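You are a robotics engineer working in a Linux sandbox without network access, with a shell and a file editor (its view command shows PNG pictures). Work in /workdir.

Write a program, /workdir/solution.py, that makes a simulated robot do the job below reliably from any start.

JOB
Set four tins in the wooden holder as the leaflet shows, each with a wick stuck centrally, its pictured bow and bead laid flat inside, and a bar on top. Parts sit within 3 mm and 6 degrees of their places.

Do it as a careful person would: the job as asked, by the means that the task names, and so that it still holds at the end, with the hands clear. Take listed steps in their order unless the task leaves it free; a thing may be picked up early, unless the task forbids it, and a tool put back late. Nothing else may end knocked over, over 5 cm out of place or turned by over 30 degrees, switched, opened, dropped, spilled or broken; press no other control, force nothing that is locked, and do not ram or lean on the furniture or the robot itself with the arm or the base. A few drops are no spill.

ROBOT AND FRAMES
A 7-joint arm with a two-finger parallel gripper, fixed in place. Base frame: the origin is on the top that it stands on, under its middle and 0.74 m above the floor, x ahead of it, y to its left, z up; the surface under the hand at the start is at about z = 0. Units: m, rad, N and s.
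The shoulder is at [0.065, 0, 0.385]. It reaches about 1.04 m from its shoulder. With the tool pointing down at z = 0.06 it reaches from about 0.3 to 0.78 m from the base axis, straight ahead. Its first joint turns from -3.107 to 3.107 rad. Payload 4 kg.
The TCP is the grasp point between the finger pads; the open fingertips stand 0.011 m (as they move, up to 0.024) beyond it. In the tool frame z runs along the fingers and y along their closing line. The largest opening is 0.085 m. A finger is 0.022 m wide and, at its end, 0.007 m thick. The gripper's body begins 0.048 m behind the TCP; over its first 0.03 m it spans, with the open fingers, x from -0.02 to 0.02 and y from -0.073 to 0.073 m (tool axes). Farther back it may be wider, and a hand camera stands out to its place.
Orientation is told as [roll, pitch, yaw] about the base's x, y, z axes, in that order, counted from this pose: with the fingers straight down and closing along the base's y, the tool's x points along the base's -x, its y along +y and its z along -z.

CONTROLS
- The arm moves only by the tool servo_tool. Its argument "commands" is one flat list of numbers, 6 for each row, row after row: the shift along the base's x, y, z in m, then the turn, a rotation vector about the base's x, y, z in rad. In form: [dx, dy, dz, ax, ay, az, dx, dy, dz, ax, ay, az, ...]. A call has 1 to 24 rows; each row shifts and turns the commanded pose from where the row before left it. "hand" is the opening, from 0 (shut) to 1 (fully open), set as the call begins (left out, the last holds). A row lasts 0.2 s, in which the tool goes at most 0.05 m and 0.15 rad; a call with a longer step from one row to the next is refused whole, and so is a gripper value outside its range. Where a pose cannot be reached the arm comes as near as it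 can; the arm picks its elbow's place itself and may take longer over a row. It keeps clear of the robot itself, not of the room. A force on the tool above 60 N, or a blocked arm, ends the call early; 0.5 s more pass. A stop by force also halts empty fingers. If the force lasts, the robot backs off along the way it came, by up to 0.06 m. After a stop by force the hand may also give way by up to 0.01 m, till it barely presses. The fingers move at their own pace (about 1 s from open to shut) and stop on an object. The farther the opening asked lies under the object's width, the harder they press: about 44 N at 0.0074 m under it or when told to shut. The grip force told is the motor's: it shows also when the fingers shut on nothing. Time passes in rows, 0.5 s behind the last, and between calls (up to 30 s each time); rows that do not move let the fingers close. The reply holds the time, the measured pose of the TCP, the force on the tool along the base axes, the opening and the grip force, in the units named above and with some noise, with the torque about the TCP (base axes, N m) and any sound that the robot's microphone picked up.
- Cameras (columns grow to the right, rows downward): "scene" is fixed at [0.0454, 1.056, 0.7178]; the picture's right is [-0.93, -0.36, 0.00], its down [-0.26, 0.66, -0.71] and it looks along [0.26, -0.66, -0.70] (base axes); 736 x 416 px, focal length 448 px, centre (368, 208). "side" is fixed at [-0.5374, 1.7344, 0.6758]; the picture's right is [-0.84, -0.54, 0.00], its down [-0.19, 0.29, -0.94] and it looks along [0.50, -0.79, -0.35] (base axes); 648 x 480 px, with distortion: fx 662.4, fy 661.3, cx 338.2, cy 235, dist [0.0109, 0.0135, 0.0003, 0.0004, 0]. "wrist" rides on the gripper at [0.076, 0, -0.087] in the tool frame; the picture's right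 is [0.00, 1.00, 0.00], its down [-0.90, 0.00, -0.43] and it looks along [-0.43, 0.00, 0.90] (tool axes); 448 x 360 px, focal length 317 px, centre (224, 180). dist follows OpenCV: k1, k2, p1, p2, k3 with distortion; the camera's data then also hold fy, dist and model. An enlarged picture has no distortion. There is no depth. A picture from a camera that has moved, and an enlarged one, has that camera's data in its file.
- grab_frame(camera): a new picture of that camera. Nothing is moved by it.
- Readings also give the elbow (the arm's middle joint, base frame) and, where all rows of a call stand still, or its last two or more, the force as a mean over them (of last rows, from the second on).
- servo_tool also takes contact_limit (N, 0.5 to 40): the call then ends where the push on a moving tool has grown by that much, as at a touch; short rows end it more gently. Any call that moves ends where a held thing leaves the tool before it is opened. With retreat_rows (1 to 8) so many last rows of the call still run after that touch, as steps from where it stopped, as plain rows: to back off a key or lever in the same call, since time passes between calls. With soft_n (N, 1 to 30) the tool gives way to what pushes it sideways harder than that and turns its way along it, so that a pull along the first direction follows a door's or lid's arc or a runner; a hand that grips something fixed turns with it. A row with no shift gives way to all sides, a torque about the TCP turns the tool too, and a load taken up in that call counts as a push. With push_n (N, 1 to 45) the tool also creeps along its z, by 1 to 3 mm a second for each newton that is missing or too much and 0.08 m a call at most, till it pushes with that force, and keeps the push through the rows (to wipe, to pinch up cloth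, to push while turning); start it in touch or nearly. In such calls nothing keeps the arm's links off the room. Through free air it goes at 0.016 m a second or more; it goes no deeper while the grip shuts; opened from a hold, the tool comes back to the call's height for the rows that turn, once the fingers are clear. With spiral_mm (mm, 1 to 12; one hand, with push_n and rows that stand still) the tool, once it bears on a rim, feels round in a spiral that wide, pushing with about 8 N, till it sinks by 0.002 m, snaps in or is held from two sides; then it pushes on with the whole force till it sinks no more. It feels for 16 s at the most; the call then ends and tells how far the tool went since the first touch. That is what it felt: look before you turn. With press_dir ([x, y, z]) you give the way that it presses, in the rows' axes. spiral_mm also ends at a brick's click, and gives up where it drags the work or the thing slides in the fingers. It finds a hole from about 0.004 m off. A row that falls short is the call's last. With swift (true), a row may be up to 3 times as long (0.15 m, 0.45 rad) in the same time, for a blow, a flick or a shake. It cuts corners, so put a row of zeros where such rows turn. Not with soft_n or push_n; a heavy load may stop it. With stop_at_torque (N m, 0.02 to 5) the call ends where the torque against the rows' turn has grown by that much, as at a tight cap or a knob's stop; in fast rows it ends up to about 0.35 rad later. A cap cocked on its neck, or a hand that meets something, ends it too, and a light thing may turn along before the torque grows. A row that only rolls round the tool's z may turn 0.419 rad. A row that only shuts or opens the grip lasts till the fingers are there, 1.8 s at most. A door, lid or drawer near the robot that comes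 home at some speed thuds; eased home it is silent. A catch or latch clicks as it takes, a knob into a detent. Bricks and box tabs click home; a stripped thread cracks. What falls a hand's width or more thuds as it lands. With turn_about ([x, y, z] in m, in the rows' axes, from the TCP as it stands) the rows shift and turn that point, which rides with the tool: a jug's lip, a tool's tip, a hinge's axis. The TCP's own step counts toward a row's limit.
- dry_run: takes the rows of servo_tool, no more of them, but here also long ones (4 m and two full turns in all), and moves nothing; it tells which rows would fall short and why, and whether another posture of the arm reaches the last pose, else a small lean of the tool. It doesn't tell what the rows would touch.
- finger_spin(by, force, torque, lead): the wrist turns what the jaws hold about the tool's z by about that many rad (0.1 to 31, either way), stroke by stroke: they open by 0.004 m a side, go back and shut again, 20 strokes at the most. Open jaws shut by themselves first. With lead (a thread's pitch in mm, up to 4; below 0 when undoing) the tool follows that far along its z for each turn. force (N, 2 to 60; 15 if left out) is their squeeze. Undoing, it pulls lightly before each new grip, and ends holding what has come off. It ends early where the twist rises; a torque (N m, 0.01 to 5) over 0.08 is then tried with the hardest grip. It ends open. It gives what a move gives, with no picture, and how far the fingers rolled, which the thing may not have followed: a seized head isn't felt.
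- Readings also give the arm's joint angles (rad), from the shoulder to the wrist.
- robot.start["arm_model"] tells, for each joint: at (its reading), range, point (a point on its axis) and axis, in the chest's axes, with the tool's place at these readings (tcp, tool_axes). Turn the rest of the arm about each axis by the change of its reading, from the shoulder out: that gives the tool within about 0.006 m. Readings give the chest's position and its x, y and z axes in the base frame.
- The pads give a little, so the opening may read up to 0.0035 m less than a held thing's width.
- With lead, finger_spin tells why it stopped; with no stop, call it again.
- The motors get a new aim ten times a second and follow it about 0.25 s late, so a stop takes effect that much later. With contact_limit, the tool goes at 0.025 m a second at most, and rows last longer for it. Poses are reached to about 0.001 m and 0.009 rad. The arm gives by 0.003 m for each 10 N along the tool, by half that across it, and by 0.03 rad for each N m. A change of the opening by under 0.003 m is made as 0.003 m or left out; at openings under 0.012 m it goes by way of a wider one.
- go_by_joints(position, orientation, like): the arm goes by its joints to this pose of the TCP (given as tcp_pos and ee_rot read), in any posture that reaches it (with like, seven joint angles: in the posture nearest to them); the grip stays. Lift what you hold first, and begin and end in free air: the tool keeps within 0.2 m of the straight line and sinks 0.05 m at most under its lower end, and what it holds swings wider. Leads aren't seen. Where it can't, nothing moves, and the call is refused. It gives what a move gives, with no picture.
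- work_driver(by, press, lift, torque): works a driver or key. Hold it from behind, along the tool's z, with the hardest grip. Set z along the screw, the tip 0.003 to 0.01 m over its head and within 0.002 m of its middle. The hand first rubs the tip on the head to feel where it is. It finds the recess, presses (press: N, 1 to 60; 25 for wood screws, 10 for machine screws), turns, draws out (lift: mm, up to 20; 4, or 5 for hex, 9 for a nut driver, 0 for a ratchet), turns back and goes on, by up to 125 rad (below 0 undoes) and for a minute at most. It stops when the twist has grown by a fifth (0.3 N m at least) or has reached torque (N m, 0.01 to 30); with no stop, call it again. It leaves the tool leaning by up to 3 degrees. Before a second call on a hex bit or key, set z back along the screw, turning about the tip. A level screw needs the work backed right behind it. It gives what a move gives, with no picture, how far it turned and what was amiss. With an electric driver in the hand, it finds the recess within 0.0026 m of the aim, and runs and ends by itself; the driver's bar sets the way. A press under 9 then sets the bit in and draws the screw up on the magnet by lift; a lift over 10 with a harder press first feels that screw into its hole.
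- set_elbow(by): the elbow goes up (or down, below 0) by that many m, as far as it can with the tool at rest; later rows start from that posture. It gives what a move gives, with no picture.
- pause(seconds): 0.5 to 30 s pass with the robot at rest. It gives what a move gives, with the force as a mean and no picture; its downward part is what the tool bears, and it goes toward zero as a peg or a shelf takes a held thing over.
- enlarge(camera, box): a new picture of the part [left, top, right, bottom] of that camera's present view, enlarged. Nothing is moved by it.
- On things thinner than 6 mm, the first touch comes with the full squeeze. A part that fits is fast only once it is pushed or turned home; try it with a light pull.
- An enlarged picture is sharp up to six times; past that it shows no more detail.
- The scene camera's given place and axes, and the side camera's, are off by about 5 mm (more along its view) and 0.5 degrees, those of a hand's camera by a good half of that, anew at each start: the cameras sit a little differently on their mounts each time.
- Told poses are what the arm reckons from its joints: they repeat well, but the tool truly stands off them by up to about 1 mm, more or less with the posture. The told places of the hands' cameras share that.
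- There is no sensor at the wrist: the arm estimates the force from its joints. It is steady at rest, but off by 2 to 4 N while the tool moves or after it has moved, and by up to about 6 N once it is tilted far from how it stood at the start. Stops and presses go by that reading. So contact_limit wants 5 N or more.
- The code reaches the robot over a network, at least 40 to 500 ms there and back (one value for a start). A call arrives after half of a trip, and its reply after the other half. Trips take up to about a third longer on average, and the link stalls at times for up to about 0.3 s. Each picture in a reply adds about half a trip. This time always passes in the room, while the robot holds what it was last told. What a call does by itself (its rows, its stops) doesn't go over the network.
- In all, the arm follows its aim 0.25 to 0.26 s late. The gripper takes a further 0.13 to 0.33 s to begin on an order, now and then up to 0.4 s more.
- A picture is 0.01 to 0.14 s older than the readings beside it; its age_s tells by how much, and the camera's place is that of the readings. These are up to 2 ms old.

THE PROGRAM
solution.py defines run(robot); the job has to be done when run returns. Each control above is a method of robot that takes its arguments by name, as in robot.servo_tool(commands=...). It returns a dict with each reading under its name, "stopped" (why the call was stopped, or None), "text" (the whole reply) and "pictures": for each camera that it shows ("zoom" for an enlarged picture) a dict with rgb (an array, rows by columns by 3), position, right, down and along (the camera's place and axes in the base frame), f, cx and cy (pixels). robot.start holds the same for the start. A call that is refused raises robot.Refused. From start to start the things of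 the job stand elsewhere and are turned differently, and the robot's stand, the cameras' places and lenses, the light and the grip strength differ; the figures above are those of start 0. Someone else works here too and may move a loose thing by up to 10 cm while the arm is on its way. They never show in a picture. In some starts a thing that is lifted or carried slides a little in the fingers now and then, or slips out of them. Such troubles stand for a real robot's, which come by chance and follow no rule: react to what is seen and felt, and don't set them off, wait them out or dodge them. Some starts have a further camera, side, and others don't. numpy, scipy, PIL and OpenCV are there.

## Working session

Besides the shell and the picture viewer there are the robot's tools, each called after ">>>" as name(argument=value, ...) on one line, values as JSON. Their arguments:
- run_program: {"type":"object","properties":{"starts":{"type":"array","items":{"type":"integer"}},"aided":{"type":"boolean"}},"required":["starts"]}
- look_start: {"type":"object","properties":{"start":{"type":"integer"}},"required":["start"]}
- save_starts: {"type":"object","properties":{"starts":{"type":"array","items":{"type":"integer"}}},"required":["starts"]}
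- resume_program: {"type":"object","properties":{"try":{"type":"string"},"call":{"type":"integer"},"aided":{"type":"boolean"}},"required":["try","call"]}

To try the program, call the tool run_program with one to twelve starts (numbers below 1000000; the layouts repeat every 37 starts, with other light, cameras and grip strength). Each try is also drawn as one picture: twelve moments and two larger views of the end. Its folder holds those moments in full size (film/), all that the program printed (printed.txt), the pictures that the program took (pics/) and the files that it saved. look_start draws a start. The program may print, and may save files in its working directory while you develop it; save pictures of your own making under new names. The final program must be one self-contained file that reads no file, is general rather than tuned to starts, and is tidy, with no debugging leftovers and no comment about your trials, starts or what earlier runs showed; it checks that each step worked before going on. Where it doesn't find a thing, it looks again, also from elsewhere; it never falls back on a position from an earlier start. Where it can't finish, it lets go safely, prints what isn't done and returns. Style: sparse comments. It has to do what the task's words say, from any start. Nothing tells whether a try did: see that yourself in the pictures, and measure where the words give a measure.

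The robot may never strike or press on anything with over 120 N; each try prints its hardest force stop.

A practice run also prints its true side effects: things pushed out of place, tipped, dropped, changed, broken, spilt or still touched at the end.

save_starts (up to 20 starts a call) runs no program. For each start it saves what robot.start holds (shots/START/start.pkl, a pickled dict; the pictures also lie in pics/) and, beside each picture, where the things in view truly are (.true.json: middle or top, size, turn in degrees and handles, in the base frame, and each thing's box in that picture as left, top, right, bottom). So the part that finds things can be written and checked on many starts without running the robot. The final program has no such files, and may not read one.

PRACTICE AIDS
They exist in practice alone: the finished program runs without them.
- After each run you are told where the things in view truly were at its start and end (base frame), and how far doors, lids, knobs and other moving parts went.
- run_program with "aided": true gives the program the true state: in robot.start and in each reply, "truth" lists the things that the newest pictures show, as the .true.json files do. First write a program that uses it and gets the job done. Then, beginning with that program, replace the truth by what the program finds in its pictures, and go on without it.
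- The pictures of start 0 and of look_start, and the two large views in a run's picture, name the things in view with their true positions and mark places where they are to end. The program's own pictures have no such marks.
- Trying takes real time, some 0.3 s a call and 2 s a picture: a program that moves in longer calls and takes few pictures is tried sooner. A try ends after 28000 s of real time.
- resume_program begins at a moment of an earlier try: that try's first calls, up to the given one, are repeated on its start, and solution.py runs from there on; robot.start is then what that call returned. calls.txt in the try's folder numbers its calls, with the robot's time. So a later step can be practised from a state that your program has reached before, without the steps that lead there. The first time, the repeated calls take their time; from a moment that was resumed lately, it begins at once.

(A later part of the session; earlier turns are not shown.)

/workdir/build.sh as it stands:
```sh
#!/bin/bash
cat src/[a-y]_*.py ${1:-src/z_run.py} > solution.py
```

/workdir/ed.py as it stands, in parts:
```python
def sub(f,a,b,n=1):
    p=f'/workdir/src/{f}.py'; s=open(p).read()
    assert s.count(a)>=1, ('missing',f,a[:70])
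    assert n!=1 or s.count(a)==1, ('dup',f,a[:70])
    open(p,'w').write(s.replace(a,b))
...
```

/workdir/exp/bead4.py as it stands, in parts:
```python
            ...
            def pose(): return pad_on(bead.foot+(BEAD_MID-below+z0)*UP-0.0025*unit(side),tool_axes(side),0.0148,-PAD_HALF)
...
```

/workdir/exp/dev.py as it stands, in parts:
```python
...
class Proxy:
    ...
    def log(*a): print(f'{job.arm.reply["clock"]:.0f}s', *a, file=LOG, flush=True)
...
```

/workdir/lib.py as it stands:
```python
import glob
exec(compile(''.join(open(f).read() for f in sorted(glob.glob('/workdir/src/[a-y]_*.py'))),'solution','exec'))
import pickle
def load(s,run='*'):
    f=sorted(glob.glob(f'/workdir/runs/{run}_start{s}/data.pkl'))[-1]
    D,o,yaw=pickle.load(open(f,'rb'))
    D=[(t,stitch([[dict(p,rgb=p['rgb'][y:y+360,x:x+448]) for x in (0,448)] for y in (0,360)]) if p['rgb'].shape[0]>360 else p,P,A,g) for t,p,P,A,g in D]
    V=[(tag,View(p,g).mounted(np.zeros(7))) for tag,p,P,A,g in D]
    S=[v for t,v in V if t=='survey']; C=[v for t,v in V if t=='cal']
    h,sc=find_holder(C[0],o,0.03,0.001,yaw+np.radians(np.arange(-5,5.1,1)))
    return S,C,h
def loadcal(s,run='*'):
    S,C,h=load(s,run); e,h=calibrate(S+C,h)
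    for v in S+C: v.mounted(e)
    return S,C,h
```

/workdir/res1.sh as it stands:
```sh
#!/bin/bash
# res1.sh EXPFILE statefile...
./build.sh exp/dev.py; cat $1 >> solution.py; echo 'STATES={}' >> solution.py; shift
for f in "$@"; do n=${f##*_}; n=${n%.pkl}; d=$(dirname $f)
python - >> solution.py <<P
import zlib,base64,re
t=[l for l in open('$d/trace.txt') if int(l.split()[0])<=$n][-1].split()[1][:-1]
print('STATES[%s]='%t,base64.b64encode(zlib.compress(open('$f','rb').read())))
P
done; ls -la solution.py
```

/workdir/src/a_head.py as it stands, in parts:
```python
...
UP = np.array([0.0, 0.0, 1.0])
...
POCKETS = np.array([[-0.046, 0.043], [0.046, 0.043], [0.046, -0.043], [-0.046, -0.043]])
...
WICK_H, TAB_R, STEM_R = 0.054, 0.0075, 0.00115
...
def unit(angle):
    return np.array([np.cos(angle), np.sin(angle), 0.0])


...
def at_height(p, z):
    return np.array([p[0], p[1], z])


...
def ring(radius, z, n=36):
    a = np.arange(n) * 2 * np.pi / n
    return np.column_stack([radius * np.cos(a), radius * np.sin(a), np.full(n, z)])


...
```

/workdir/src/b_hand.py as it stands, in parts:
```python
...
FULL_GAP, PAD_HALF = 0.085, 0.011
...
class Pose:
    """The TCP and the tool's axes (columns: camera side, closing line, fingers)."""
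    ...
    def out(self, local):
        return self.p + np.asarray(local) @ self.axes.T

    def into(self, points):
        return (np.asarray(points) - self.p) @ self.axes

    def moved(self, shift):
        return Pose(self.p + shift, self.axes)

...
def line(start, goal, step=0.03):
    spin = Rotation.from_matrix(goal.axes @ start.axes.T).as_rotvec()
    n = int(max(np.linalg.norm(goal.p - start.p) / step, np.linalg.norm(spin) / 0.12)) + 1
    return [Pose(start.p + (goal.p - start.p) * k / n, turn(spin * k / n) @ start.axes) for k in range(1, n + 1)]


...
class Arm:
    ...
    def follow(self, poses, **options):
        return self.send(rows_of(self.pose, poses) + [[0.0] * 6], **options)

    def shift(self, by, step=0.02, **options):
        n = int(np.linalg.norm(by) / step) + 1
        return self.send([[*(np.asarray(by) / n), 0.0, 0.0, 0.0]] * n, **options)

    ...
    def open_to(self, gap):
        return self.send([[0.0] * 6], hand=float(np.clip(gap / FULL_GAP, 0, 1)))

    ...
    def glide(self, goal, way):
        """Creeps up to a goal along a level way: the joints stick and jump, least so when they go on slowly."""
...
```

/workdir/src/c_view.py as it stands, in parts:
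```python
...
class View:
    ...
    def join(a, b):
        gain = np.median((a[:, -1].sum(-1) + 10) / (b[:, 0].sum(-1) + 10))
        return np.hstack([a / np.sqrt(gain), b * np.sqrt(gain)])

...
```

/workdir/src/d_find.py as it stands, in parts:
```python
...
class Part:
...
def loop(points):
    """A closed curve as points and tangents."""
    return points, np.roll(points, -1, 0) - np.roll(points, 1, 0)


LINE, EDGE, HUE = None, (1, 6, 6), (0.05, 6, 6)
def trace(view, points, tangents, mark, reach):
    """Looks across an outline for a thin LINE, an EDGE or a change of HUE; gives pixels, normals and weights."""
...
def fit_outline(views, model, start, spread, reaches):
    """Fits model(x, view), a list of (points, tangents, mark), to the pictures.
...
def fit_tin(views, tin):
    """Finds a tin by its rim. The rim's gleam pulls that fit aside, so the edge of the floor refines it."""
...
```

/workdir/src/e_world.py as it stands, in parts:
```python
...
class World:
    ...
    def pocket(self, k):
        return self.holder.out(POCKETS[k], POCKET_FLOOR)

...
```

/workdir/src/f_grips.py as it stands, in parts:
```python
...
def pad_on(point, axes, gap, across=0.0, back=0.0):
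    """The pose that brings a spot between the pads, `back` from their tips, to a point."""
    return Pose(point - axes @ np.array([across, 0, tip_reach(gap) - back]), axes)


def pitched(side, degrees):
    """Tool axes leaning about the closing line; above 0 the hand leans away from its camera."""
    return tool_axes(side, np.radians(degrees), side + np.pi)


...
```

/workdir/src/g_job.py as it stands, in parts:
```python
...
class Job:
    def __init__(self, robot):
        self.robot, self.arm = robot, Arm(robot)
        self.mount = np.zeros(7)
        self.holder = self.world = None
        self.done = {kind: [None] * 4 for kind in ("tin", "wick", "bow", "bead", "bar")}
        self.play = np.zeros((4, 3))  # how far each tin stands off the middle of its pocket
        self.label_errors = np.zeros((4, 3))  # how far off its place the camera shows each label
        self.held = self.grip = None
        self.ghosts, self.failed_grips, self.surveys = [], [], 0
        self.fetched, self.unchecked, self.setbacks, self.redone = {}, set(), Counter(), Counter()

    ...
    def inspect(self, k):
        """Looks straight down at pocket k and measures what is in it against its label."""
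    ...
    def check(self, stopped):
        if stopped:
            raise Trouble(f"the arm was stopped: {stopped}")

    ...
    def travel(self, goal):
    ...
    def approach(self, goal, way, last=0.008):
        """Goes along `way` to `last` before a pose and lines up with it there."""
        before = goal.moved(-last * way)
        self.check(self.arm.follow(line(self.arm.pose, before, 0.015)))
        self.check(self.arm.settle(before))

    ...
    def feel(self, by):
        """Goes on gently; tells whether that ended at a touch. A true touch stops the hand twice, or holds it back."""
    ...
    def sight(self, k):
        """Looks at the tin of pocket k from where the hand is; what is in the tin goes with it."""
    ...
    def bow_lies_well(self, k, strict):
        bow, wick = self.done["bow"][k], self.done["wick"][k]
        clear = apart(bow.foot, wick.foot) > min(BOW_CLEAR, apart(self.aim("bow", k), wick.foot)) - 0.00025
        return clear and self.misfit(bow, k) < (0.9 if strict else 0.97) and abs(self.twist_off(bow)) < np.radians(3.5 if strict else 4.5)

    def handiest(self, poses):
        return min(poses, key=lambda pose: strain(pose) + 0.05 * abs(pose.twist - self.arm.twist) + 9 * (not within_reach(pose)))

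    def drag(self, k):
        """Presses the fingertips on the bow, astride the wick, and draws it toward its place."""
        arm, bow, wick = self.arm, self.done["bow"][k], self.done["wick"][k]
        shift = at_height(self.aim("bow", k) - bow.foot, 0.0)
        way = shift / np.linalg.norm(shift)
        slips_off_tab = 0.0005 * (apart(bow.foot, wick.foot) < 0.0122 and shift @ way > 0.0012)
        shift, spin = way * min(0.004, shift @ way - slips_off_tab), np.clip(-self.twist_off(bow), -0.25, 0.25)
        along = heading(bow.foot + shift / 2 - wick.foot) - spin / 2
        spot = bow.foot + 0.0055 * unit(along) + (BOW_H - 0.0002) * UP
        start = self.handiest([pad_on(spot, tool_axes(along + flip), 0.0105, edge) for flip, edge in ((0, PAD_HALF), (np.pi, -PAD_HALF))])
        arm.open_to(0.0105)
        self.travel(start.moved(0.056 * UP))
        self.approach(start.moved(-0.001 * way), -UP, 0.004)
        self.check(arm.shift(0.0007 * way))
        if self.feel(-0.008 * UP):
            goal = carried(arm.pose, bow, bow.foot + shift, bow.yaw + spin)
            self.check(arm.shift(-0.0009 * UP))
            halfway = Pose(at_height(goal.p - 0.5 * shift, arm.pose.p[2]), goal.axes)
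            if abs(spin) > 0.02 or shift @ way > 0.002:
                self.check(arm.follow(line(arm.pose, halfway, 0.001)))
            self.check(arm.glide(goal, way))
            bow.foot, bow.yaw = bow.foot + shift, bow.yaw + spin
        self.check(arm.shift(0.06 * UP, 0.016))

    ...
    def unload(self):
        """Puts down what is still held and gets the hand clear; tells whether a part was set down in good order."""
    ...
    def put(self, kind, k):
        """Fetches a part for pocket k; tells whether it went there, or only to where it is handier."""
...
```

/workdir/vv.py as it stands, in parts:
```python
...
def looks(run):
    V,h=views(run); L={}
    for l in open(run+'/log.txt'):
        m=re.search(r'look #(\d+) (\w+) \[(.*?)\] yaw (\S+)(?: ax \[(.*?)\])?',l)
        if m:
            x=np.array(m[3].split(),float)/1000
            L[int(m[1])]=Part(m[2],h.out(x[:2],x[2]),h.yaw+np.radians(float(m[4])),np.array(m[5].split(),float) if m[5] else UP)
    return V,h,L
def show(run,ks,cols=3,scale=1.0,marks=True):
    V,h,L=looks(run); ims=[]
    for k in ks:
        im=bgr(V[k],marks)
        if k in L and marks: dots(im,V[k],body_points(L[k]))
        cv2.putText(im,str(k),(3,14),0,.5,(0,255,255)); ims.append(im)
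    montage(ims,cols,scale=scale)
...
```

```bash
cd /workdir; cat > an8.py <<'E'
from vv import *
import glob,sys
R=[]
for run in sorted(sum([glob.glob(f'runs/{r}_*') for r in sys.argv[1:]],[])):
    V,h,L=looks(run); last=None; pend=False; out=[]; tin=wick=None
    for l in open(run+'/log.txt'):
        m=re.search(r'look #(\d+) (tin|wick)',l)
        if m:
            if m[2]=='tin': tin=L[int(m[1])]
            else: wick=L[int(m[1])]
        if 'lifts True' in l: pend=True; rel=(h.into(wick.foot)-h.into(tin.foot))*1000
        m=re.search(r'INSPECT #(\d+) (\d) \| tin \[(.*?)\].*?\| wick \[(.*?)\]',l)
        if m and pend:
            pend=False; v=V[int(m[1])]; k=int(m[2]); t,w=(np.array(m[i].split(),float) for i in(3,4))
            T=fit_tin([v],Part('tin',h.out(POCKETS[k]+t/1000,0.006)))
            W=Part('wick',at_height(T.foot+h.out((w-t)/1000)-h.out([0,0]),0.008))
            pts,tan=loop(ring(TAB_R,0.0012,48))
            x,sh=fit_outline([v],lambda x,view:[(at_height(x,0.008)+pts,tan,EDGE)],W.foot[:2],np.array([0.002,0.002]),(0.001,0.0007,0.0005))
            tab=(h.into(x)-h.into(T.foot))*1000
            R.append([*rel,*(w-t),*tab,sh[0]]); out.append(f'{rel.round(1)} tip{(w-t).round(1)} tab{tab.round(1)} {sh[0]:.2f}')
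    print(run[5:],*out,sep=' | ')
R=np.array(R); s=lambda a:(np.median(a,0),1.48*np.median(abs(a-np.median(a,0)),0),a.std(0))
print('tip-td',*s(R[:,2:4]-R[:,:2])); print('tab-td',*s(R[:,4:6]-R[:,:2])); print('tip-tab',*s(R[:,2:4]-R[:,4:6])); print('tab',*s(R[:,4:6])); print('td',*s(R[:,:2]))
E
python an8.py 082 088
```

```text
082_start13 | [-2.2  0.1] tip[-2.4 -0.2] tab[-2.1  0. ] 0.99 | [-2.  -0.4] tip[-2.  -0.5] tab[-2.3 -0.1] 1.00 | [-2.5  0.1] tip[-2.5 -0.3] tab[-2.2  0. ] 1.00 | [-1.3  0.3] tip[-1.4  0.2] tab[-1.3  0.4] 1.00
082_start14 | [-2.   0.4] tip[-2.2  0.3] tab[-2.   0.6] 1.00 | [-2.2  0.3] tip[-2.2  0.1] tab[-2.   0.5] 1.00 | [-2.  -0.3] tip[-2.2 -0.6] tab[-2.2 -0.8] 1.00 | [-2.2 -0.5] tip[-1.4 -0.3] tab[-1.4  0.1] 1.00
082_start16 | [-2.2  0.4] tip[-2.3  0.5] tab[-2.1  0.5] 1.00 | [-2.1 -0.6] tip[-2.  -0.8] tab[-2.  -1.1] 0.99 | [-2.3  0.3] tip[-2.1  1.3] tab[-2.   1.2] 1.00 | [-2.   0.3] tip[-1.9  0.4] tab[-1.8  0.4] 1.00
082_start17 | [-2.3  0.2] tip[-2.1  0.5] tab[-1.9  0.6] 1.00 | [-2.  -0.3] tip[-1.8 -0.1] tab[-1.6  0.1] 1.00 | [-1.8  0.7] tip[-1.9  0.9] tab[-1.7  0.9] 1.00 | [-2.2  1.1] tip[-2.6  1.2] tab[-2.6  1.4] 1.00
082_start18 | [-2.2  0.7] tip[-1.9  0.4] tab[-1.6  0.6] 1.00 | [-2.3  0.8] tip[-1.9  0.8] tab[-1.6  1. ] 1.00 | [-2.1 -0.6] tip[-2.  -0.4] tab[-1.7 -0.2] 0.96
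082_start19 | [-2.   0.4] tip[-2.4  0.2] tab[-2.3  0.5] 1.00 | [-1.9  0.2] tip[-2.1 -0.1] tab[-1.9  0.2] 1.00 | [-2.1  0.5] tip[-2.1  0.3] tab[-1.8  0.5] 1.00 | [-2.   0.3] tip[-1.9 -0.1] tab[-1.8  0.2] 1.00
088_start1 | [-1.9  0.4] tip[-1.9  0.6] tab[-1.7  0.6] 1.00 | [-2.   0.3] tip[-2.2  0.2] tab[-1.9  0.3] 1.00 | [-1.9  0.3] tip[-1.9  0.3] tab[-1.6  0.4] 1.00 | [-1.9  0.2] tip[-1.9  0.1] tab[-1.8  0.3] 1.00
088_start14 | [-1.7 -0.1] tip[-1.8 -0.3] tab[-1.8  0. ] 1.00 | [-1.8  0.4] tip[-1.8  0.1] tab[-1.7  0.4] 1.00 | [-2.3  0.3] tip[-2.1  1. ] tab[-1.9  1.2] 1.00 | [-2. -0.] tip[-1.8 -0.2] tab[-1.9 -0. ] 0.98
088_start16 | [-2.2  0.2] tip[-2.2  0.5] tab[-2.1  0.5] 1.00 | [-2.1  0.1] tip[-2. -0.] tab[-1.7  0.2] 1.00 | [-2.   0.1] tip[-2.   0.1] tab[-1.9  0.2] 1.00 | [-2.5 -0.4] tip[-2.4 -0.2] tab[-2.2 -0.2] 1.00
088_start19 | [-2.1  0.2] tip[-1.9 -0.1] tab[-1.8  0.2] 1.00 | [-2.2 -0.7] tip[-2.  -0.8] tab[-2.1 -1.1] 1.00 | [-2.3 -0.4] tip[-2.2 -0.7] tab[-2.  -0.3] 1.00 | [-1.7  0.4] tip[-1.4  1.2] tab[-1.3  1.3] 1.00 | [-2.2  0.7] tip[-2.1  0.2] tab[-1.9  0.4] 1.00
088_start2 | [-2.1  0.4] tip[-2.2  0.6] tab[-2.   0.8] 1.00 | [-2.   0.2] tip[-2.3  0.2] tab[-2.3  0.3] 1.00 | [-2.3 -0.4] tip[-2.4 -0.5] tab[-2.1 -0.2] 0.99 | [-1.9 -0.2] tip[-2.1 -0.4] tab[-1.8 -0.2] 0.99
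088_start4 | [-2.   0.1] tip[-1.9  0.6] tab[-1.8  0.6] 1.00 | [-2.1  1.1] tip[-2.4  1.5] tab[-2.3  1.4] 1.00 | [-2.3  0.3] tip[-2.2  0.7] tab[-2.1  0.8] 1.00 | [-2.2  0.2] tip[-2.1  0.5] tab[-1.9  0.6] 1.00
tip-td [ 0.   -0.04] [0.18 0.3 ] [0.21 0.3 ]
tab-td [0.2  0.14] [0.17 0.21] [0.24 0.29]
tip-tab [-0.17 -0.17] [0.11 0.17] [0.12 0.16]
tab [-1.91  0.41] [0.23 0.39] [0.26 0.55]
td [-2.06  0.24] [0.19 0.25] [0.21 0.41]
```

```bash
cd /workdir; cp -r src src_bak_088; cat ed.py; python - <<'E'
from ed import *
sub('g_job','''    def drag(self, k):''','''    def push(self, k):
        """Shoves a bow outward with the edges of the fingers, astride the wick and just above its tab."""
        arm, bow, wick, way = self.arm, self.done["bow"][k], self.done["wick"][k], unit(self.holder.yaw)

        def behind(foot, axes):
            spot = wick.foot + ((foot - wick.foot) @ way - self.bow_back) * way + 0.003 * UP
            return pad_on(spot, axes, 0.007, PAD_HALF * np.sign(axes[:, 0] @ way))

        axes = self.handiest([behind(bow.foot, pitched(self.holder.yaw + flip, lean)) for flip, lean in ((0, -15), (np.pi, 15))]).axes
        arm.open_to(0.007)
        self.travel(behind(bow.foot, axes).moved(0.06 * UP))
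        self.sight(k)
        start, aim = behind(bow.foot - 0.0014 * way, axes), self.aim("bow", k)
        self.approach(start, -UP, 0.012)
        if not self.feel(start.p - arm.pose.p):
            self.check(arm.glide(behind(aim, axes), way))
            bow.foot = bow.foot + max(0.0, (arm.pose.p - behind(bow.foot, axes).p) @ way) * way
            self.edge = (arm.pose.p - behind(self.done["tin"][k].foot, axes).p) @ way - self.bow_back
            self.check(arm.shift(0.003 * UP - 0.0015 * way, 0.001))
        self.check(arm.shift(0.06 * UP, 0.016))

    def drag(self, k):''')
sub('g_job','''        self.held = self.grip = None
''','''        self.bow_back = 0.0066  # how far behind a bow's middle the fingers meet it
        self.held = self.grip = None
''')
E
cat > exp/push.py <<'E'
def experiment(job,log):
    job.world.palette.holder=job.holder; X=unit(job.holder.yaw)
    for k in range(4):
        try:
            if not job.put('bow',k): continue
            job.inspect(k)
            for i in range(3):
                if job.bow_lies_well(k,True): break
                b,t=job.done['bow'][k],job.done['tin'][k]; was=(b.foot-t.foot)@X; aim=(job.aim('bow',k)-t.foot)@X
                job.edge=0; job.push(k); job.inspect(k); now=(b.foot-t.foot)@X
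                log('PUSHED',k,'was %.2f aim %.2f now %.2f back %.2f'%(was*1000,aim*1000,now*1000,(now-job.edge)*1000))
                job.bow_back=now-job.edge if now>was+0.0003 else job.bow_back-0.0005
        except Trouble as t:
            print(t); job.unload()
E
ls runs/088_start{2,4,16}/state_bow0*; ./res1.sh exp/push.py runs/088_start{2,4,16}/state_bow0*
```

```text
def sub(f,a,b,n=1):
    p=f'/workdir/src/{f}.py'; s=open(p).read()
    assert s.count(a)>=1, ('missing',f,a[:70])
    assert n!=1 or s.count(a)==1, ('dup',f,a[:70])
    open(p,'w').write(s.replace(a,b))
def fn(f,name,new):
    """replace def/class block by name"""
    import re
    p=f'/workdir/src/{f}.py'; L=open(p).read().split('\n')
    idx=[i for i,l in enumerate(L) if re.match(r'\s*(def|class) '+name+r'\b',l)]
    assert len(idx)==1,(name,idx)
    i=idx[0]; ind=len(L[i])-len(L[i].lstrip()); j=i+1
    while j<len(L) and (not L[j].strip() or len(L[j])-len(L[j].lstrip())>ind): j+=1
    while not L[j-1].strip(): j-=1
    if not new.strip():
        while j<len(L) and not L[j].strip(): j+=1
        L[i:j]=[]
    else: L[i:j]=new.strip('\n').split('\n')
    open(p,'w').write('\n'.join(L))
runs/088_start16/state_bow0_691.pkl
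runs/088_start2/state_bow0_460.pkl
runs/088_start4/state_bow0_519.pkl
-rw-r--r-- 1 agent agent 1618817 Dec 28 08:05 solution.py
```

>>> resume_program(try="088_start2", call=460, aided=true)

```text
start 2: the program ran to its end; ended at 1198 s after 267 calls; force stops 0; side effects: none; picture: runs/091_start2/film.png
truly, at the start (base frame, m): unwicked tin middle [0.422, 0.375, 0.013], turned 77.0 degrees; tabbed wick middle [0.578, -0.079, 0.027], turned 75.0 degrees; puffy black bow middle [0.423, -0.003, 0.008], turned -125.0 degrees; large yellow bead middle [0.361, -0.006, 0.011], turned -135.0 degrees; wick bar middle [0.72, 0.2, 0.006], turned -70.0 degrees; unwicked tin middle [0.398, 0.268, 0.013], turned -130.0 degrees; tabbed wick middle [0.399, -0.202, 0.027], turned 80.0 degrees; puffy red bow middle [0.364, 0.056, 0.008], turned -150.0 degrees; large green bead middle [0.42, -0.065, 0.011], turned -135.0 degrees; wick bar middle [0.757, 0.31, 0.006], turned -50.0 degrees; unwicked tin middle [0.333, 0.181, 0.013], turned 45.0 degrees; tabbed wick middle [0.311, -0.115, 0.027], turned 52.0 degrees; puffy blue bow middle [0.453, -0.033, 0.008], turned -135.0 degrees; large pink bead middle [0.331, 0.024, 0.011], turned -135.0 degrees; wick bar middle [0.502, 0.302, 0.006], turned 0.0 degrees; unwicked tin middle [0.677, 0.081, 0.013], turned -135.0 degrees
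truly, at the end (base frame, m): unwicked tin middle [0.519, 0.179, 0.019], turned 46.0 degrees; tabbed wick middle [0.521, 0.055, 0.035], turned 110.0 degrees; puffy black bow middle [0.592, 0.104, 0.013], turned -135.0 degrees; large yellow bead middle [0.361, -0.006, 0.011], turned -135.0 degrees; wick bar middle [0.72, 0.2, 0.006], turned -70.0 degrees; unwicked tin middle [0.523, 0.053, 0.019], turned -176.0 degrees; tabbed wick middle [0.582, 0.115, 0.035], turned 155.0 degrees; puffy red bow middle [0.533, 0.044, 0.013], turned -135.0 degrees; large green bead middle [0.42, -0.065, 0.011], turned -135.0 degrees; wick bar middle [0.757, 0.31, 0.006], turned -50.0 degrees; unwicked tin middle [0.583, 0.114, 0.019], turned 31.0 degrees; tabbed wick middle [0.455, 0.119, 0.035], turned 119.0 degrees; puffy blue bow middle [0.528, 0.17, 0.013], turned -135.0 degrees; large pink bead middle [0.331, 0.024, 0.011], turned -135.0 degrees; wick bar middle [0.502, 0.302, 0.006], turned 0.0 degrees; unwicked tin middle [0.457, 0.118, 0.019], turned -122.0 degrees
Not done: bow 1, bow 2, bow 3, bead 1, bead 2, bead 3, bead 4, bar 1, bar 2, bar 3, bar 4
real 163
```

```bash
cd /workdir; grep -E 'PUSHED|INSPECT|!!|feel.*True|glide' runs/091_start2/log.txt | tr -s ' ' | cut -c1-190
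```

```text
781s INSPECT #4 0 | tin [0.31 0.23] 0.0 m0.13 s1.00 t0 | wick [-1.94 0.82] 0.0 m0.78 s1.00 | bow [11.92 0.23] 1.8 m0.96 s0.93 t0
796s glide left -0.39
805s INSPECT #7 0 | tin [0.26 0.26] 0.0 m0.12 s1.00 t0 | wick [-1.98 0.81] 0.0 m0.77 s1.00 | bow [12.6 0.5] 0.1 m1.18 s0.93 t0
805s PUSHED 0 was 11.61 aim 10.95 now 12.34 back 7.60
816s glide left -0.17
825s INSPECT #10 0 | tin [0.28 0.34] 0.0 m0.15 s1.00 t0 | wick [-1.98 0.85] 0.0 m0.77 s1.00 | bow [12.6 0.58] 0.1 m1.18 s0.92 t0
825s PUSHED 0 was 12.34 aim 10.96 now 12.32 back 8.80
837s glide left -0.23
846s INSPECT #13 0 | tin [0.2 0.24] 0.0 m0.10 s1.00 t0 | wick [-2.07 0.72] 0.0 m0.77 s1.00 | bow [12.54 0.46] 0.1 m1.16 s0.93 t0
846s PUSHED 0 was 12.32 aim 10.94 now 12.34 back 8.28
889s INSPECT #18 1 | tin [-0.05 -0.31] 0.0 m0.10 s1.00 t0 | wick [-2.21 -0.14] 0.0 m0.74 s1.00 t0 | bow [10.29 -0.68] 1.0 m0.58 s0.96 t6
906s glide left -0.65
916s INSPECT #21 1 | tin [-0.01 -0.28] 0.0 m0.09 s1.00 t0 | wick [-2.2 -0.14] 0.0 m0.74 s1.00 t0 | bow [12.17 -0.7 ] -0.1 m1.06 s0.95 t0
916s PUSHED 1 was 10.34 aim 11.04 now 12.18 back 7.09
931s glide left -0.42
941s INSPECT #24 1 | tin [-0.02 -0.35] 0.0 m0.12 s1.00 t0 | wick [-2.2 -0.21] 0.0 m0.74 s1.00 t0 | bow [12.16 -0.77] -0.1 m1.06 s0.95 t0
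941s PUSHED 1 was 12.18 aim 11.01 now 12.18 back 7.85
956s glide left 0.18
966s INSPECT #27 1 | tin [ 0.02 -0.36] 0.0 m0.12 s1.00 t0 | wick [-2.18 -0.19] 0.0 m0.74 s1.00 t0 | bow [12.18 -0.78] -0.1 m1.07 s0.95 t0
966s PUSHED 1 was 12.18 aim 11.02 now 12.16 back 7.91
1014s INSPECT #32 2 | tin [-0.1 0.48] 0.0 m0.16 s1.00 t0 | wick [-2.38 -0.02] 0.0 m0.79 s1.00 t0 | bow [9.52 0.4 ] 0.6 m0.46 s0.92 t6
1026s feel [ -0.14 -0.11 -11.71] True z 37.6 F [-1. -0.2 0.5]
1034s INSPECT #35 2 | tin [-0.1 0.45] 0.0 m0.15 s1.00 t0 | wick [-2.38 -0.07] 0.0 m0.79 s1.00 t0 | bow [9.54 0.36] 0.5 m0.45 s0.91 t6
1034s PUSHED 2 was 9.62 aim 10.91 now 9.64 back 9.64
1051s glide left -0.63
1060s INSPECT #38 2 | tin [-0.09 0.51] 0.0 m0.17 s1.00 t0 | wick [-2.37 0.02] 0.0 m0.79 s1.00 t0 | bow [12.9 0.61] 0.3 m1.29 s0.91 t0
1060s PUSHED 2 was 9.64 aim 10.92 now 12.99 back 7.04
1072s glide left -1.66
1081s INSPECT #41 2 | tin [-0.06 0.5 ] 0.0 m0.17 s1.00 t0 | wick [-2.34 -0.03] 0.0 m0.78 s1.00 t0 | bow [13.01 0.6 ] 0.1 m1.31 s0.91 t0
1081s PUSHED 2 was 12.99 aim 10.92 now 13.07 back 7.52
1124s INSPECT #46 3 | tin [-0.01 -0.48] 0.0 m0.16 s1.00 t0 | wick [-2.12 -0.97] 0.0 m0.78 s1.00 t0 | bow [10.32 -0.54] -1.2 m0.57 s0.91
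1138s glide left 0.27
1148s INSPECT #49 3 | tin [-0.04 -0.46] 0.0 m0.15 s1.00 t0 | wick [-2.18 -0.95] 0.0 m0.79 s1.00 t0 | bow [11.86 -0.19] 0.1 m0.96 s0.89
1148s PUSHED 3 was 10.33 aim 11.09 now 11.90 back 7.62
1163s glide left -0.45
1172s INSPECT #52 3 | tin [-0.04 -0.44] 0.0 m0.15 s1.00 t0 | wick [-2.16 -0.96] 0.0 m0.79 s1.00 t0 | bow [11.88 -0.17] 0.2 m0.96 s0.89
1172s PUSHED 3 was 11.90 aim 11.06 now 11.92 back 8.02
1185s glide left 0.29
1194s INSPECT #55 3 | tin [-0.05 -0.4 ] 0.0 m0.14 s1.00 t0 | wick [-2.19 -0.92] 0.0 m0.79 s1.00 t0 | bow [11.87 -0.13] 0.2 m0.96 s0.89
1194s PUSHED 3 was 11.92 aim 11.08 now 11.92 back 8.23
!! Not done: bow 1, bow 2, bow 3, bead 1, bead 2, bead 3, bead 4, bar 1, bar 2, bar 3, bar 4
!! real 163
```

```bash
cd /workdir; cat tr; awk '{t=$2+0} (t>=896&&t<=908)||(t>=1040&&t<=1052)||(t>=1130&&t<=1140)' runs/091_start2/trace.txt | tr -s ' ' | sed 's/ q \[.*\] F/ F/' | cut -c1-150
```

```text
#!/bin/bash
cat runs/$1_start$2/trace.txt | tr -s ' ' | sed 's/servo //; s/\[ /[/g; s/\. / /g; s/\.\]/]/g; s/ \]/]/g' | awk -v m=${5:-0} "\$1>=$3 && \$1<=$4 && (\$3>=m || \$3!~/^[0-9]/)" | cut -c1-190
97 897s servo 16 [ 32.5 7.1 -3.1 194. 764.2 -962.9] -> [582.6 115. 97.6] [ -2. -262. 2356.] F [ 2. -0. 2.] 0.0068 
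99 899s servo 5 [ -0.5 0.4 -48.2 -1.5 1.2 1.4] -> [582.7 115.3 49.2] [ -2. -262. 2356.] F [-0. 0. 1.] 0.0068 
100 901s servo 4 [ -0.6 0.1 -11.8 0. 0. 0. ] -> [581.5 115.3 37.1] [ -2. -262. 2356.] F [2. 1. 3.] 0.0068 
101 906s servo 21 [ 1.7 -1.7 0. 0. 0. 0. ] -> [583.8 113.2 37.6] [ -2. -262. 2356.] F [-1. -0. 4.] 0.0068 
102 908s servo 4 [-1.1 1.1 3. 0. 0. 0. ] -> [583. 114.3 41. ] [ -2. -262. 2356.] F [ 1. -0. 4.] 0.0068 
178 1041s servo 14 [ 33.4 -2.3 -3.4 284.9 699.3 -715.1] -> [522.4 53.5 97.3] [ 0. -262. 2359.] F [ 1. -1. 2.] 0.0071 
180 1044s servo 5 [ -0.7 0.8 -47.9 -0.1 -0.1 -2.1] -> [521.3 54.1 48.7] [ 0. -262. 2359.] F [-1. 1. 3.] 0.0071 
181 1045s servo 1 [0.2 0.1 0.3 0. 0. 0. ] -> [521.4 54.1 49.1] [ 0. -262. 2359.] F [-1. 1. 3.] 0.0071 
182 1046s servo 4 [ 0.3 0.2 -11.7 0. 0. 0. ] -> [522.1 54.1 37.9] [ 0. -262. 2358.] F [0. 1. 2.] 0.0071 
183 1051s servo 19 [ 1.6 -1.6 0. 0. 0. 0. ] -> [524. 51.9 37.8] [ 0. -262. 2358.] F [-0. 1. 2.] 0.0071 
184 1052s servo 4 [-1.1 1.1 3. 0. 0. 0. ] -> [523. 53.2 40.6] [ 0. -262. 2359.] F [1. 1. 2.] 0.0071 
230 1131s servo 13 [ 9.4 -33.8 -4.5 638.9 360.7 486.1] -> [456.3 118. 97. ] [ -3. -262. 2360.] F [-0. -2. 3.] 0.0068 
232 1134s servo 5 [ -0.6 0.7 -47.6 -2.2 1.9 -2.4] -> [455.4 118.3 49.1] [ -3. -262. 2360.] F [ 1. -0. 3.] 0.0068 
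233 1135s servo 4 [ 0.3 0.4 -11.7 0. 0. 0. ] -> [457.2 118.9 37.7] [ -3. -262. 2360.] F [ 1. -0. 3.] 0.0068 
234 1138s servo 11 [ 0.9 -0.9 0. 0. 0. 0. ] -> [457.6 117.9 37.4] [ -3. -262. 2360.] F [1. 0. 3.] 0.0068 
235 1140s servo 4 [-1.1 1.1 3. 0. 0. 0. ] -> [456.7 118.5 40.9] [ -3. -262. 2360.] F [ 0. 1. -1.] 0.0068 
```

```bash
cd /workdir; cat > exp/gl.py <<'E'
def experiment(job,log):
    arm=job.arm; rng=np.random.default_rng(1)
    arm.open_to(0.007)
    def stage(goal,way,short,frac,creep,stop,step):
        out=[]
        def left(): return (goal.p-arm.pose.p)@way
        arm.shift((left()-short)*way,step); out.append(left())
        for _ in range(10):
            if left()<stop: break
            arm.shift(max(frac*left(),creep)*way,step); out.append(left())
        return out
    V={'A':(0,0,.0002,.00033,.00012),'B':(.0008,.8,.00015,.0002,.00012),'C':(.0008,0,.00015,.00025,.00008),'D':(.0008,.6,.0001,.0002,.00005)}
    for k,yaw in((1,0),(2,np.pi/2),(3,np.pi/4)):
        way=unit(job.holder.yaw+yaw); base=Pose(job.world.pocket(k)+0.11*UP,pitched(job.holder.yaw,-15))
        job.travel(base.moved(0.02*UP))
        for name,v in V.items():
            R=[]
            for i in range(4):
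                goal=base.moved(rng.uniform(-.002,.002,3)); start=goal.moved(-0.0025*way)
                arm.follow(line(arm.pose,start.moved(0.03*UP))); job.approach(start,-UP,0.012); job.feel(start.p-arm.pose.p)
                R.append(' '.join(f'{x*1000:.2f}' for x in stage(goal,way,*v)))
            log('GL',k,name,' | '.join(R))
E
./res1.sh exp/gl.py runs/088_start2/state_bow0*
```

```text
-rw-r--r-- 1 agent agent 629817 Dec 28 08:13 solution.py
```

>>> resume_program(try="088_start2", call=460)

```text
start 2: the program ran to its end; ended at 2211 s after 516 calls; force stops 0; side effects: none; picture: runs/092_start2/film.png
truly, at the start (base frame, m): unwicked tin middle [0.422, 0.375, 0.013], turned 77.0 degrees; tabbed wick middle [0.578, -0.079, 0.027], turned 75.0 degrees; puffy black bow middle [0.423, -0.003, 0.008], turned -125.0 degrees; large yellow bead middle [0.361, -0.006, 0.011], turned -135.0 degrees; wick bar middle [0.72, 0.2, 0.006], turned -70.0 degrees; unwicked tin middle [0.398, 0.268, 0.013], turned -130.0 degrees; tabbed wick middle [0.399, -0.202, 0.027], turned 80.0 degrees; puffy red bow middle [0.364, 0.056, 0.008], turned -150.0 degrees; large green bead middle [0.42, -0.065, 0.011], turned -135.0 degrees; wick bar middle [0.757, 0.31, 0.006], turned -50.0 degrees; unwicked tin middle [0.333, 0.181, 0.013], turned 45.0 degrees; tabbed wick middle [0.311, -0.115, 0.027], turned 52.0 degrees; puffy blue bow middle [0.453, -0.033, 0.008], turned -135.0 degrees; large pink bead middle [0.331, 0.024, 0.011], turned -135.0 degrees; wick bar middle [0.502, 0.302, 0.006], turned 0.0 degrees; unwicked tin middle [0.677, 0.081, 0.013], turned -135.0 degrees
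truly, at the end (base frame, m): unwicked tin middle [0.519, 0.179, 0.019], turned 46.0 degrees; tabbed wick middle [0.521, 0.055, 0.035], turned 110.0 degrees; puffy black bow middle [0.423, -0.003, 0.008], turned -125.0 degrees; large yellow bead middle [0.361, -0.006, 0.011], turned -135.0 degrees; wick bar middle [0.72, 0.2, 0.006], turned -70.0 degrees; unwicked tin middle [0.523, 0.053, 0.019], turned -176.0 degrees; tabbed wick middle [0.582, 0.115, 0.035], turned 155.0 degrees; puffy red bow middle [0.364, 0.056, 0.008], turned -150.0 degrees; large green bead middle [0.42, -0.065, 0.011], turned -135.0 degrees; wick bar middle [0.757, 0.31, 0.006], turned -50.0 degrees; unwicked tin middle [0.583, 0.114, 0.019], turned 31.0 degrees; tabbed wick middle [0.455, 0.119, 0.035], turned 119.0 degrees; puffy blue bow middle [0.453, -0.033, 0.008], turned -135.0 degrees; large pink bead middle [0.331, 0.024, 0.011], turned -135.0 degrees; wick bar middle [0.502, 0.302, 0.006], turned 0.0 degrees; unwicked tin middle [0.457, 0.118, 0.019], turned -122.0 degrees
Not done: bow 1, bow 2, bow 3, bow 4, bead 1, bead 2, bead 3, bead 4, bar 1, bar 2, bar 3, bar 4
real 357
```

```bash
cd /workdir; grep -E 'GL|!!' runs/092_start2/log.txt | tr -s ' ' | cut -c1-250
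```

```text
790s GL 1 A -0.85 | -0.85 | -0.54 | -0.60
829s GL 1 B -0.69 | 0.10 | -0.20 | 0.52 0.52 0.52 -0.47
876s GL 1 C -1.27 | -0.41 | -0.31 | 0.22
1197s GL 1 D 2.19 2.19 2.19 2.19 2.19 2.19 2.19 2.19 2.19 2.19 2.19 | 2.08 2.08 2.08 2.08 2.08 2.08 2.08 2.08 2.08 2.08 2.08 | 2.18 2.18 2.18 2.18 2.18 2.18 2.18 2.18 2.18 2.18 2.18 | 1.95 1.95 1.95 1.95 1.95 1.95 1.95 1.95 1.95 1.95 1.95
1242s GL 2 A -0.54 | -0.36 | -0.38 | -0.48
1292s GL 2 B 0.21 0.21 0.14 | 0.84 -0.50 | 0.70 0.21 -0.57 | -0.97
1339s GL 2 C -0.61 | 0.47 0.47 0.47 0.47 -1.02 | -1.04 | 0.09
1683s GL 2 D 1.94 1.94 1.94 1.94 1.94 1.94 1.94 1.94 1.94 1.94 1.94 | 2.78 2.85 2.78 2.85 2.78 2.85 2.85 2.85 2.85 2.85 2.85 | 2.37 2.37 2.37 2.37 2.37 2.37 2.37 2.37 2.37 2.30 2.37 | 2.08 2.08 2.08 2.08 2.08 2.08 2.08 2.08 2.08 2.08 2.08
1741s GL 3 A 0.38 0.38 -0.92 | -0.24 | 0.63 0.63 0.63 -0.57 | -0.37
1794s GL 3 B 1.34 0.24 0.14 | 1.35 0.25 0.25 0.25 0.25 -0.85 | 0.85 -0.15 | 1.24 0.14
1841s GL 3 C 0.20 | 0.32 0.32 -0.88 | 1.00 1.00 -0.30 | -0.39
2208s GL 3 D 2.25 2.25 2.35 2.25 2.35 2.35 2.25 2.35 2.35 2.35 2.35 | 3.00 3.00 3.00 3.00 3.00 3.00 3.00 3.00 3.00 3.00 3.00 | 2.22 2.12 2.22 2.22 2.22 2.22 2.12 2.12 2.22 2.12 2.12 | 2.41 2.41 2.41 2.41 2.41 2.41 2.41 2.41 2.41 2.41 2.41
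!! Not done: bow 1, bow 2, bow 3, bow 4, bead 1, bead 2, bead 3, bead 4, bar 1, bar 2, bar 3, bar 4
!! real 357
```

```bash
cd /workdir; cat > exp/gl.py <<'E'
def experiment(job,log):
    arm=job.arm; rng=np.random.default_rng(1)
    arm.open_to(0.007)
    def stage(goal,way,shorts,step):
        def left(): return (goal.p-arm.pose.p)@way
        out=[left()]
        for s in shorts: arm.shift((left()-s)*way,step); out.append(left()-s)
        return out
    V={'E':((.0014,0),.01),'F':((0,),.01),'G':((.0014,0),.0005),'H':((.002,0),.01)}
    for k,yaw in((1,0),(2,np.pi/2),(3,np.pi/4)):
        way=unit(job.holder.yaw+yaw); base=Pose(job.world.pocket(k)+0.11*UP,pitched(job.holder.yaw,-15))
        job.travel(base.moved(0.02*UP))
        for name,v in V.items():
            R=[]
            for i in range(5):
                goal=base.moved(rng.uniform(-.002,.002,3)); start=goal.moved(-(0.004 if name=='H' else 0.003)*way)
                arm.follow(line(arm.pose,start.moved(0.02*UP))); arm.follow(line(arm.pose,start,0.006))
                R.append(' '.join(f'{x*1000:.2f}' for x in stage(goal,way,*v)))
            log('GL',k,name,' | '.join(R))
E
./res1.sh exp/gl.py runs/088_start2/state_bow0*
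```

```text
-rw-r--r-- 1 agent agent 629632 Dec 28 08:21 solution.py
```

>>> resume_program(try="088_start2", call=460)

```text
start 2: the program ran to its end; ended at 1075 s after 235 calls; force stops 0; side effects: none; picture: runs/093_start2/film.png
truly, at the start (base frame, m): unwicked tin middle [0.422, 0.375, 0.013], turned 77.0 degrees; tabbed wick middle [0.578, -0.079, 0.027], turned 75.0 degrees; puffy black bow middle [0.423, -0.003, 0.008], turned -125.0 degrees; large yellow bead middle [0.361, -0.006, 0.011], turned -135.0 degrees; wick bar middle [0.72, 0.2, 0.006], turned -70.0 degrees; unwicked tin middle [0.398, 0.268, 0.013], turned -130.0 degrees; tabbed wick middle [0.399, -0.202, 0.027], turned 80.0 degrees; puffy red bow middle [0.364, 0.056, 0.008], turned -150.0 degrees; large green bead middle [0.42, -0.065, 0.011], turned -135.0 degrees; wick bar middle [0.757, 0.31, 0.006], turned -50.0 degrees; unwicked tin middle [0.333, 0.181, 0.013], turned 45.0 degrees; tabbed wick middle [0.311, -0.115, 0.027], turned 52.0 degrees; puffy blue bow middle [0.453, -0.033, 0.008], turned -135.0 degrees; large pink bead middle [0.331, 0.024, 0.011], turned -135.0 degrees; wick bar middle [0.502, 0.302, 0.006], turned 0.0 degrees; unwicked tin middle [0.677, 0.081, 0.013], turned -135.0 degrees
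truly, at the end (base frame, m): unwicked tin middle [0.519, 0.179, 0.019], turned 46.0 degrees; tabbed wick middle [0.521, 0.055, 0.035], turned 110.0 degrees; puffy black bow middle [0.423, -0.003, 0.008], turned -125.0 degrees; large yellow bead middle [0.361, -0.006, 0.011], turned -135.0 degrees; wick bar middle [0.72, 0.2, 0.006], turned -70.0 degrees; unwicked tin middle [0.523, 0.053, 0.019], turned -176.0 degrees; tabbed wick middle [0.582, 0.115, 0.035], turned 155.0 degrees; puffy red bow middle [0.364, 0.056, 0.008], turned -150.0 degrees; large green bead middle [0.42, -0.065, 0.011], turned -135.0 degrees; wick bar middle [0.757, 0.31, 0.006], turned -50.0 degrees; unwicked tin middle [0.583, 0.114, 0.019], turned 31.0 degrees; tabbed wick middle [0.455, 0.119, 0.035], turned 119.0 degrees; puffy blue bow middle [0.453, -0.033, 0.008], turned -135.0 degrees; large pink bead middle [0.331, 0.024, 0.011], turned -135.0 degrees; wick bar middle [0.502, 0.302, 0.006], turned 0.0 degrees; unwicked tin middle [0.457, 0.118, 0.019], turned -122.0 degrees
Not done: bow 1, bow 2, bow 3, bow 4, bead 1, bead 2, bead 3, bead 4, bar 1, bar 2, bar 3, bar 4
real 91
```

```bash
cd /workdir; grep -E 'GL|!!' runs/093_start2/log.txt | tr -s ' ' | cut -c1-250
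```

```text
770s GL 1 E 2.27 0.94 -0.49 | 3.89 -0.69 0.07 | 2.85 0.11 -0.61 | 4.28 -0.30 -0.24 | 2.92 -0.04 0.23
792s GL 1 F 3.07 0.10 | 3.06 0.23 | 2.79 0.10 | 3.19 -0.07 | 2.35 -0.55
824s GL 1 G 2.94 0.06 -0.10 | 3.12 0.59 -1.05 | 2.90 -0.05 -0.21 | 2.79 -0.17 0.17 | 3.17 0.78 -0.71
851s GL 1 H 3.86 0.23 0.18 | 4.15 -0.18 0.33 | 3.56 0.22 -0.54 | 3.96 0.40 -0.36 | 4.03 0.40 -0.57
882s GL 2 E 2.90 -1.12 1.27 | 3.53 -0.13 0.63 | 2.89 -0.13 -0.29 | 2.85 0.11 0.02 | 3.21 -0.66 0.31
903s GL 2 F 2.94 -0.24 | 3.34 0.23 | 3.63 -0.62 | 3.00 -0.11 | 2.43 0.23
936s GL 2 G 3.15 0.40 -0.32 | 3.57 -0.45 0.10 | 3.27 0.60 -0.76 | 3.03 -0.35 0.42 | 3.51 -1.21 0.33
962s GL 2 H 4.54 -0.86 1.28 | 3.98 0.50 -0.47 | 4.38 -1.08 -0.14 | 4.30 -0.04 -0.01 | 4.18 -0.15 0.08
991s GL 3 E 3.30 -0.20 0.40 | 2.32 0.42 0.12 | 2.80 -0.40 -0.00 | 3.02 -0.78 0.82 | 2.85 -0.55 0.95
1013s GL 3 F 2.90 -0.10 | 3.12 0.02 | 2.91 0.21 | 2.48 0.48 | 2.33 0.53
1045s GL 3 G 3.02 0.52 0.12 | 3.55 0.05 -0.35 | 2.51 0.31 -0.29 | 2.82 -0.58 -0.18 | 3.96 -0.64 0.66
1072s GL 3 H 4.19 0.10 0.10 | 4.46 0.36 0.06 | 4.30 -0.10 -0.30 | 3.98 -0.32 -0.12 | 4.73 0.23 0.23
!! Not done: bow 1, bow 2, bow 3, bow 4, bead 1, bead 2, bead 3, bead 4, bar 1, bar 2, bar 3, bar 4
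!! real 91
```

```bash
cd /workdir; python - <<'E'
import re,numpy as np
np.set_printoptions(suppress=True,precision=2,linewidth=200)
L=[]
for l in open('runs/093_start2/trace.txt'):
    m=re.match(r'(\d+) (\d+)s servo (\d+) \[(.*?)\] -> \[(.*?)\]',l)
    if m: L.append((int(m[3]),np.array(m[4].split(),float)[:3],np.array(m[5].split(),float)))
c=np.cumsum([l[1] for l in L],0); p=np.array([l[2] for l in L]); e=p-c
from scipy.ndimage import uniform_filter1d
e=e-uniform_filter1d(e,31,axis=0,mode='nearest')
for name,f in(('1row>1.2',lambda l:l[0]==1 and np.linalg.norm(l[1])>1.2),('1row>2.3',lambda l:l[0]==1 and np.linalg.norm(l[1])>2.3),('multi',lambda l:l[0]>1 and abs(l[1][2])<0.01 and np.linalg.norm(l[1])>.8)):
    k=[i for i,l in enumerate(L) if f(l) and i>10]
    a=np.array([e[i]@L[i][1]/np.linalg.norm(L[i][1]) for i in k]); b=np.array([e[i-1]@L[i][1]/np.linalg.norm(L[i][1]) for i in k])
    print(name,len(k),'after',a.mean().round(2),a.std().round(2),'before',b.mean().round(2),b.std().round(2),'diff',(a-b).std().round(2),'corr',np.corrcoef(a,b)[0,1].round(2))
k=[i for i,l in enumerate(L) if l[1][2]<-10]; print('descent',e[k].mean(0),e[k].std(0))
E
```

```text
1row>1.2 62 after 0.0 0.35 before -0.09 0.27 diff 0.39 corr 0.22
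1row>2.3 24 after 0.06 0.29 before -0.08 0.34 diff 0.41 corr 0.17
multi 27 after 0.04 0.42 before -0.09 0.39 diff 0.51 corr 0.21
descent [ 0.01  0.05 -0.09] [0.29 0.31 0.25]
```

```bash
cd /workdir; for d in runs/0{70,71,77,82,88}_*; do echo "${d#runs/}: $(grep '!!' $d/log.txt | grep -E 'left the tool|slipped|slid in' | awk '{print $2 $3}' | tr '\n' ' ') => $(grep '!!' $d/log.txt | grep -E 'All four|Not done' | cut -c4-50)"; done
```

```text
070_start10: wick3: wick4: bar2: bar2: bar4:  => All four tins are ready.
070_start2:  => Not done: bead 4, bar 4
070_start3:  => All four tins are ready.
070_start5: tin4:  => All four tins are ready.
070_start6:  => All four tins are ready.
070_start8: bar3:  => All four tins are ready.
071_start0:  => All four tins are ready.
071_start1: bow3: bead2: bar2:  => Not done: bar 2, bar 3, bar 4
071_start11:  => All four tins are ready.
071_start4: bead4: bar4:  => Not done: wick 4, bar 4
071_start7:  => Not done: tin 1, tin 2, tin 3, tin 4, wick 1, w
071_start9: tin4: tin4: tin4: tin4: tin4: tin4:  => Not done: tin 4, wick 1, wick 2, wick 3, wick 4
077_start12:  => All four tins are ready.
077_start13: bow3:  => Not done: bow 1, bead 1, bar 1, bar 2, bar 3, b
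077_start14:  => Not done: wick 1, bow 1, bow 2, bow 3, bow 4, b
077_start15:  => All four tins are ready.
077_start16: bead2: bead4: bead4: bead4: bead4:  => Not done: bead 4, bar 1, bar 2, bar 3, bar 4
077_start17:  => Not done: wick 1, bead 2, bead 3, bead 4, bar 1
082_start13:  => All four tins are ready.
082_start14: bead1:  => Not done: bow 4, bead 1, bead 2, bead 3, bead 4
082_start16:  => Not done: tin 1, wick 1, bow 1, bead 1, bead 2,
082_start17:  => Not done: wick 4
082_start18: wick4: wick4: wick4: wick4: wick4: wick4: wick4: wick4:  => Not done: wick 4, bow 1, bow 2, bow 3, bow 4, b
082_start19:  => All four tins are ready.
088_start1: wick3: bead2:  => All four tins are ready.
088_start14:  => Not done: bow 1, bar 3, bar 4
088_start16:  => Not done: wick 3, bow 3
088_start19: bead2: bead4: bar4:  => Not done: bow 4, bead 4, bar 4
088_start2:  => All four tins are ready.
088_start4: bow4:  => Not done: bow 4, bead 1, bead 2, bead 3, bead 4
```

```bash
cd /workdir; sed -n 855,890p runs/088_start19/log.txt | grep -vE '^    |glide' | tr -s ' ' | cut -c1-200; python - <<E
from vv import *
show('runs/088_start19',[416,417,419,421,422,423],cols=3,marks=False)
E
```

```text
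4348s took gap 0.0139 16.7 q [ 1.6 1. 0.1 1.4 -0.1 0.7 0.2]
4352s look #405 tin [ 46.46 -43.18 6. ] yaw -0.2 sc 1.00 d [-0.01 -0.16] 0.0 TRUE [ 46.48 -43.81 19. ] yaw 131 tilt 0
4352s look #406 bar [ 44.52 -44.11 72. ] yaw 90.3 sc 0.78 d [ 0.06 -0.14] 0.1 TRUE [ 44.48 -43.81 78. ] yaw 180 tilt 0
4361s feel [ -0. -0. -32.9] False z 60.6 F [-0.2 -0.4 4.1]
4370s INSPECT #409 2 | tin [ 0.67 -0.2 ] 0.0 m0.23 s1.00 t0 | wick [-1.56 -0.83] 0.0 m0.77 s1.00 t0 | bow [11.72 -0.13] 0.5 m0.90 s0.91 t0 | bead [-12.95 0.3 ] 0.0 m0.38 s0.95 t0 | bar [-1.76 -0.21] -
4370s PLAN 3 bar [ 34.78 331.96 0. ] yaw 89.2 sc 0.95 cost 1.27 direct False rights False lean [38. -0. 0.] twist 0.37 w 0.026
4377s look #410 bar [ 36.11 331.22 0. ] yaw 89.0 sc 1.00 d [ 1.33 -0.74] -0.2 
4381s feel [ 0.24 8.5 -11.27] False z 27.6 F [ 0.5 -1.3 2.2]
!! bar 4: the grip on a bar failed
4460s STOCK 1943 
4480s INSPECT #412 3 | tin [-0.03 -0.61] 0.0 m0.20 s1.00 t0 | wick [-2.19 -0.4 ] 0.0 m0.74 s1.00 | bow [10.99 -0.46] 0.4 m0.71 s0.92 | bead [-14.02 -0.71] 0.0 m0.53 s0.93
4496s W examined bar [-15.7 336.45 0. ] yaw 97.8 sc 1.00 flat True [ 0. -0.02 1. ] 
4496s PLAN 3 bar [-15.7 336.45 0. ] yaw 97.8 sc 1.00 cost 1.0 direct False rights False lean [30. 4. -0.] twist 0.47 w 0.026
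4502s look #416 bar [-15.37 335.6 0. ] yaw 97.7 sc 1.00 d [ 0.33 -0.85] -0.1 
4506s feel [ -0.39 7.16 -12.34] False z 27.5 F [-0.3 -2. 2. ]
4514s took gap 0.0139 17.0 q [ 1.3 1.4 0.4 0.6 -0.8 0.8 0.8]
4523s feel [ 0.05 -0.2 -9.4 ] False z 29.2 F [ 0.2 -0.3 2.6]
4528s parked
4528s PLAN 3 bar [-180. 60. 0.] yaw 89.8 sc 1.00 cost 0.0 direct True rights False lean [ 0. -0. 0.] twist 0.08 w 0.026
4532s look #417 bar [-179.29 60.49 0. ] yaw 90.1 sc 1.00 d [0.71 0.49] 0.2 
4535s feel [ -0.15 0. -14.16] False z 28.0 F [0.5 0.8 1.2]
4541s took gap 0.0139 16.5 q [ 1.5 1. 0.1 1.4 -0.1 0.7 0.2]
4543s STOP stopped in row 9: the held thing left the tool; the commanded pose is now the measured one gap 0.0096
!! bar 4: the arm was stopped: stopped in row 9: the held thing left the tool; the commanded pose is now the measured one
4616s STOCK 2022
4635s INSPECT #420 3 | tin [ 0.02 -0.6 ] 0.0 m0.20 s0.89 t0 | wick [-2.14 -0.4 ] 0.0 m0.73 s1.00 | bow [11.05 -0.48] 0.0 m0.73 s0.83 | bead [-13.96 -0.7 ] 0.0 minf s0.93 | bar [ 0.45 -0.91] -1.5 m0.34
4635s W withdraw 3 ('bar',)
4635s PLAN None bar [-45.55 -43.91 30. ] yaw 88.5 sc 0.60 cost 0.0 direct True rights False lean [ 0. -0. 0.] twist 0.35 w 0.026
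4641s look #421 bar [-44.99 -42.24 30. ] yaw 88.0 sc 0.50 d [0.55 1.67] -0.5 
4645s feel [ 0.22 -0.37 -13.96] False z 59.6 F [-0.5 1.3 6.5]
!! bar 4: the grip on a bar failed
4730s STOCK 2084
4745s INSPECT #424 3 | tin [-0.35 0.42] 0.0 m0.18 s0.90 t0 | wick [-2.51 0.62] 0.0 m0.86 s1.00 | bow [10.8 1.08] 2.6 m0.77 s0.66 | bead [-14.33 0.32] 0.0 minf s0.93 | bar [ 1.17 -1.3 ] -3.2 m0.76 s0.6
4745s W withdraw 3 ('bar',)
```

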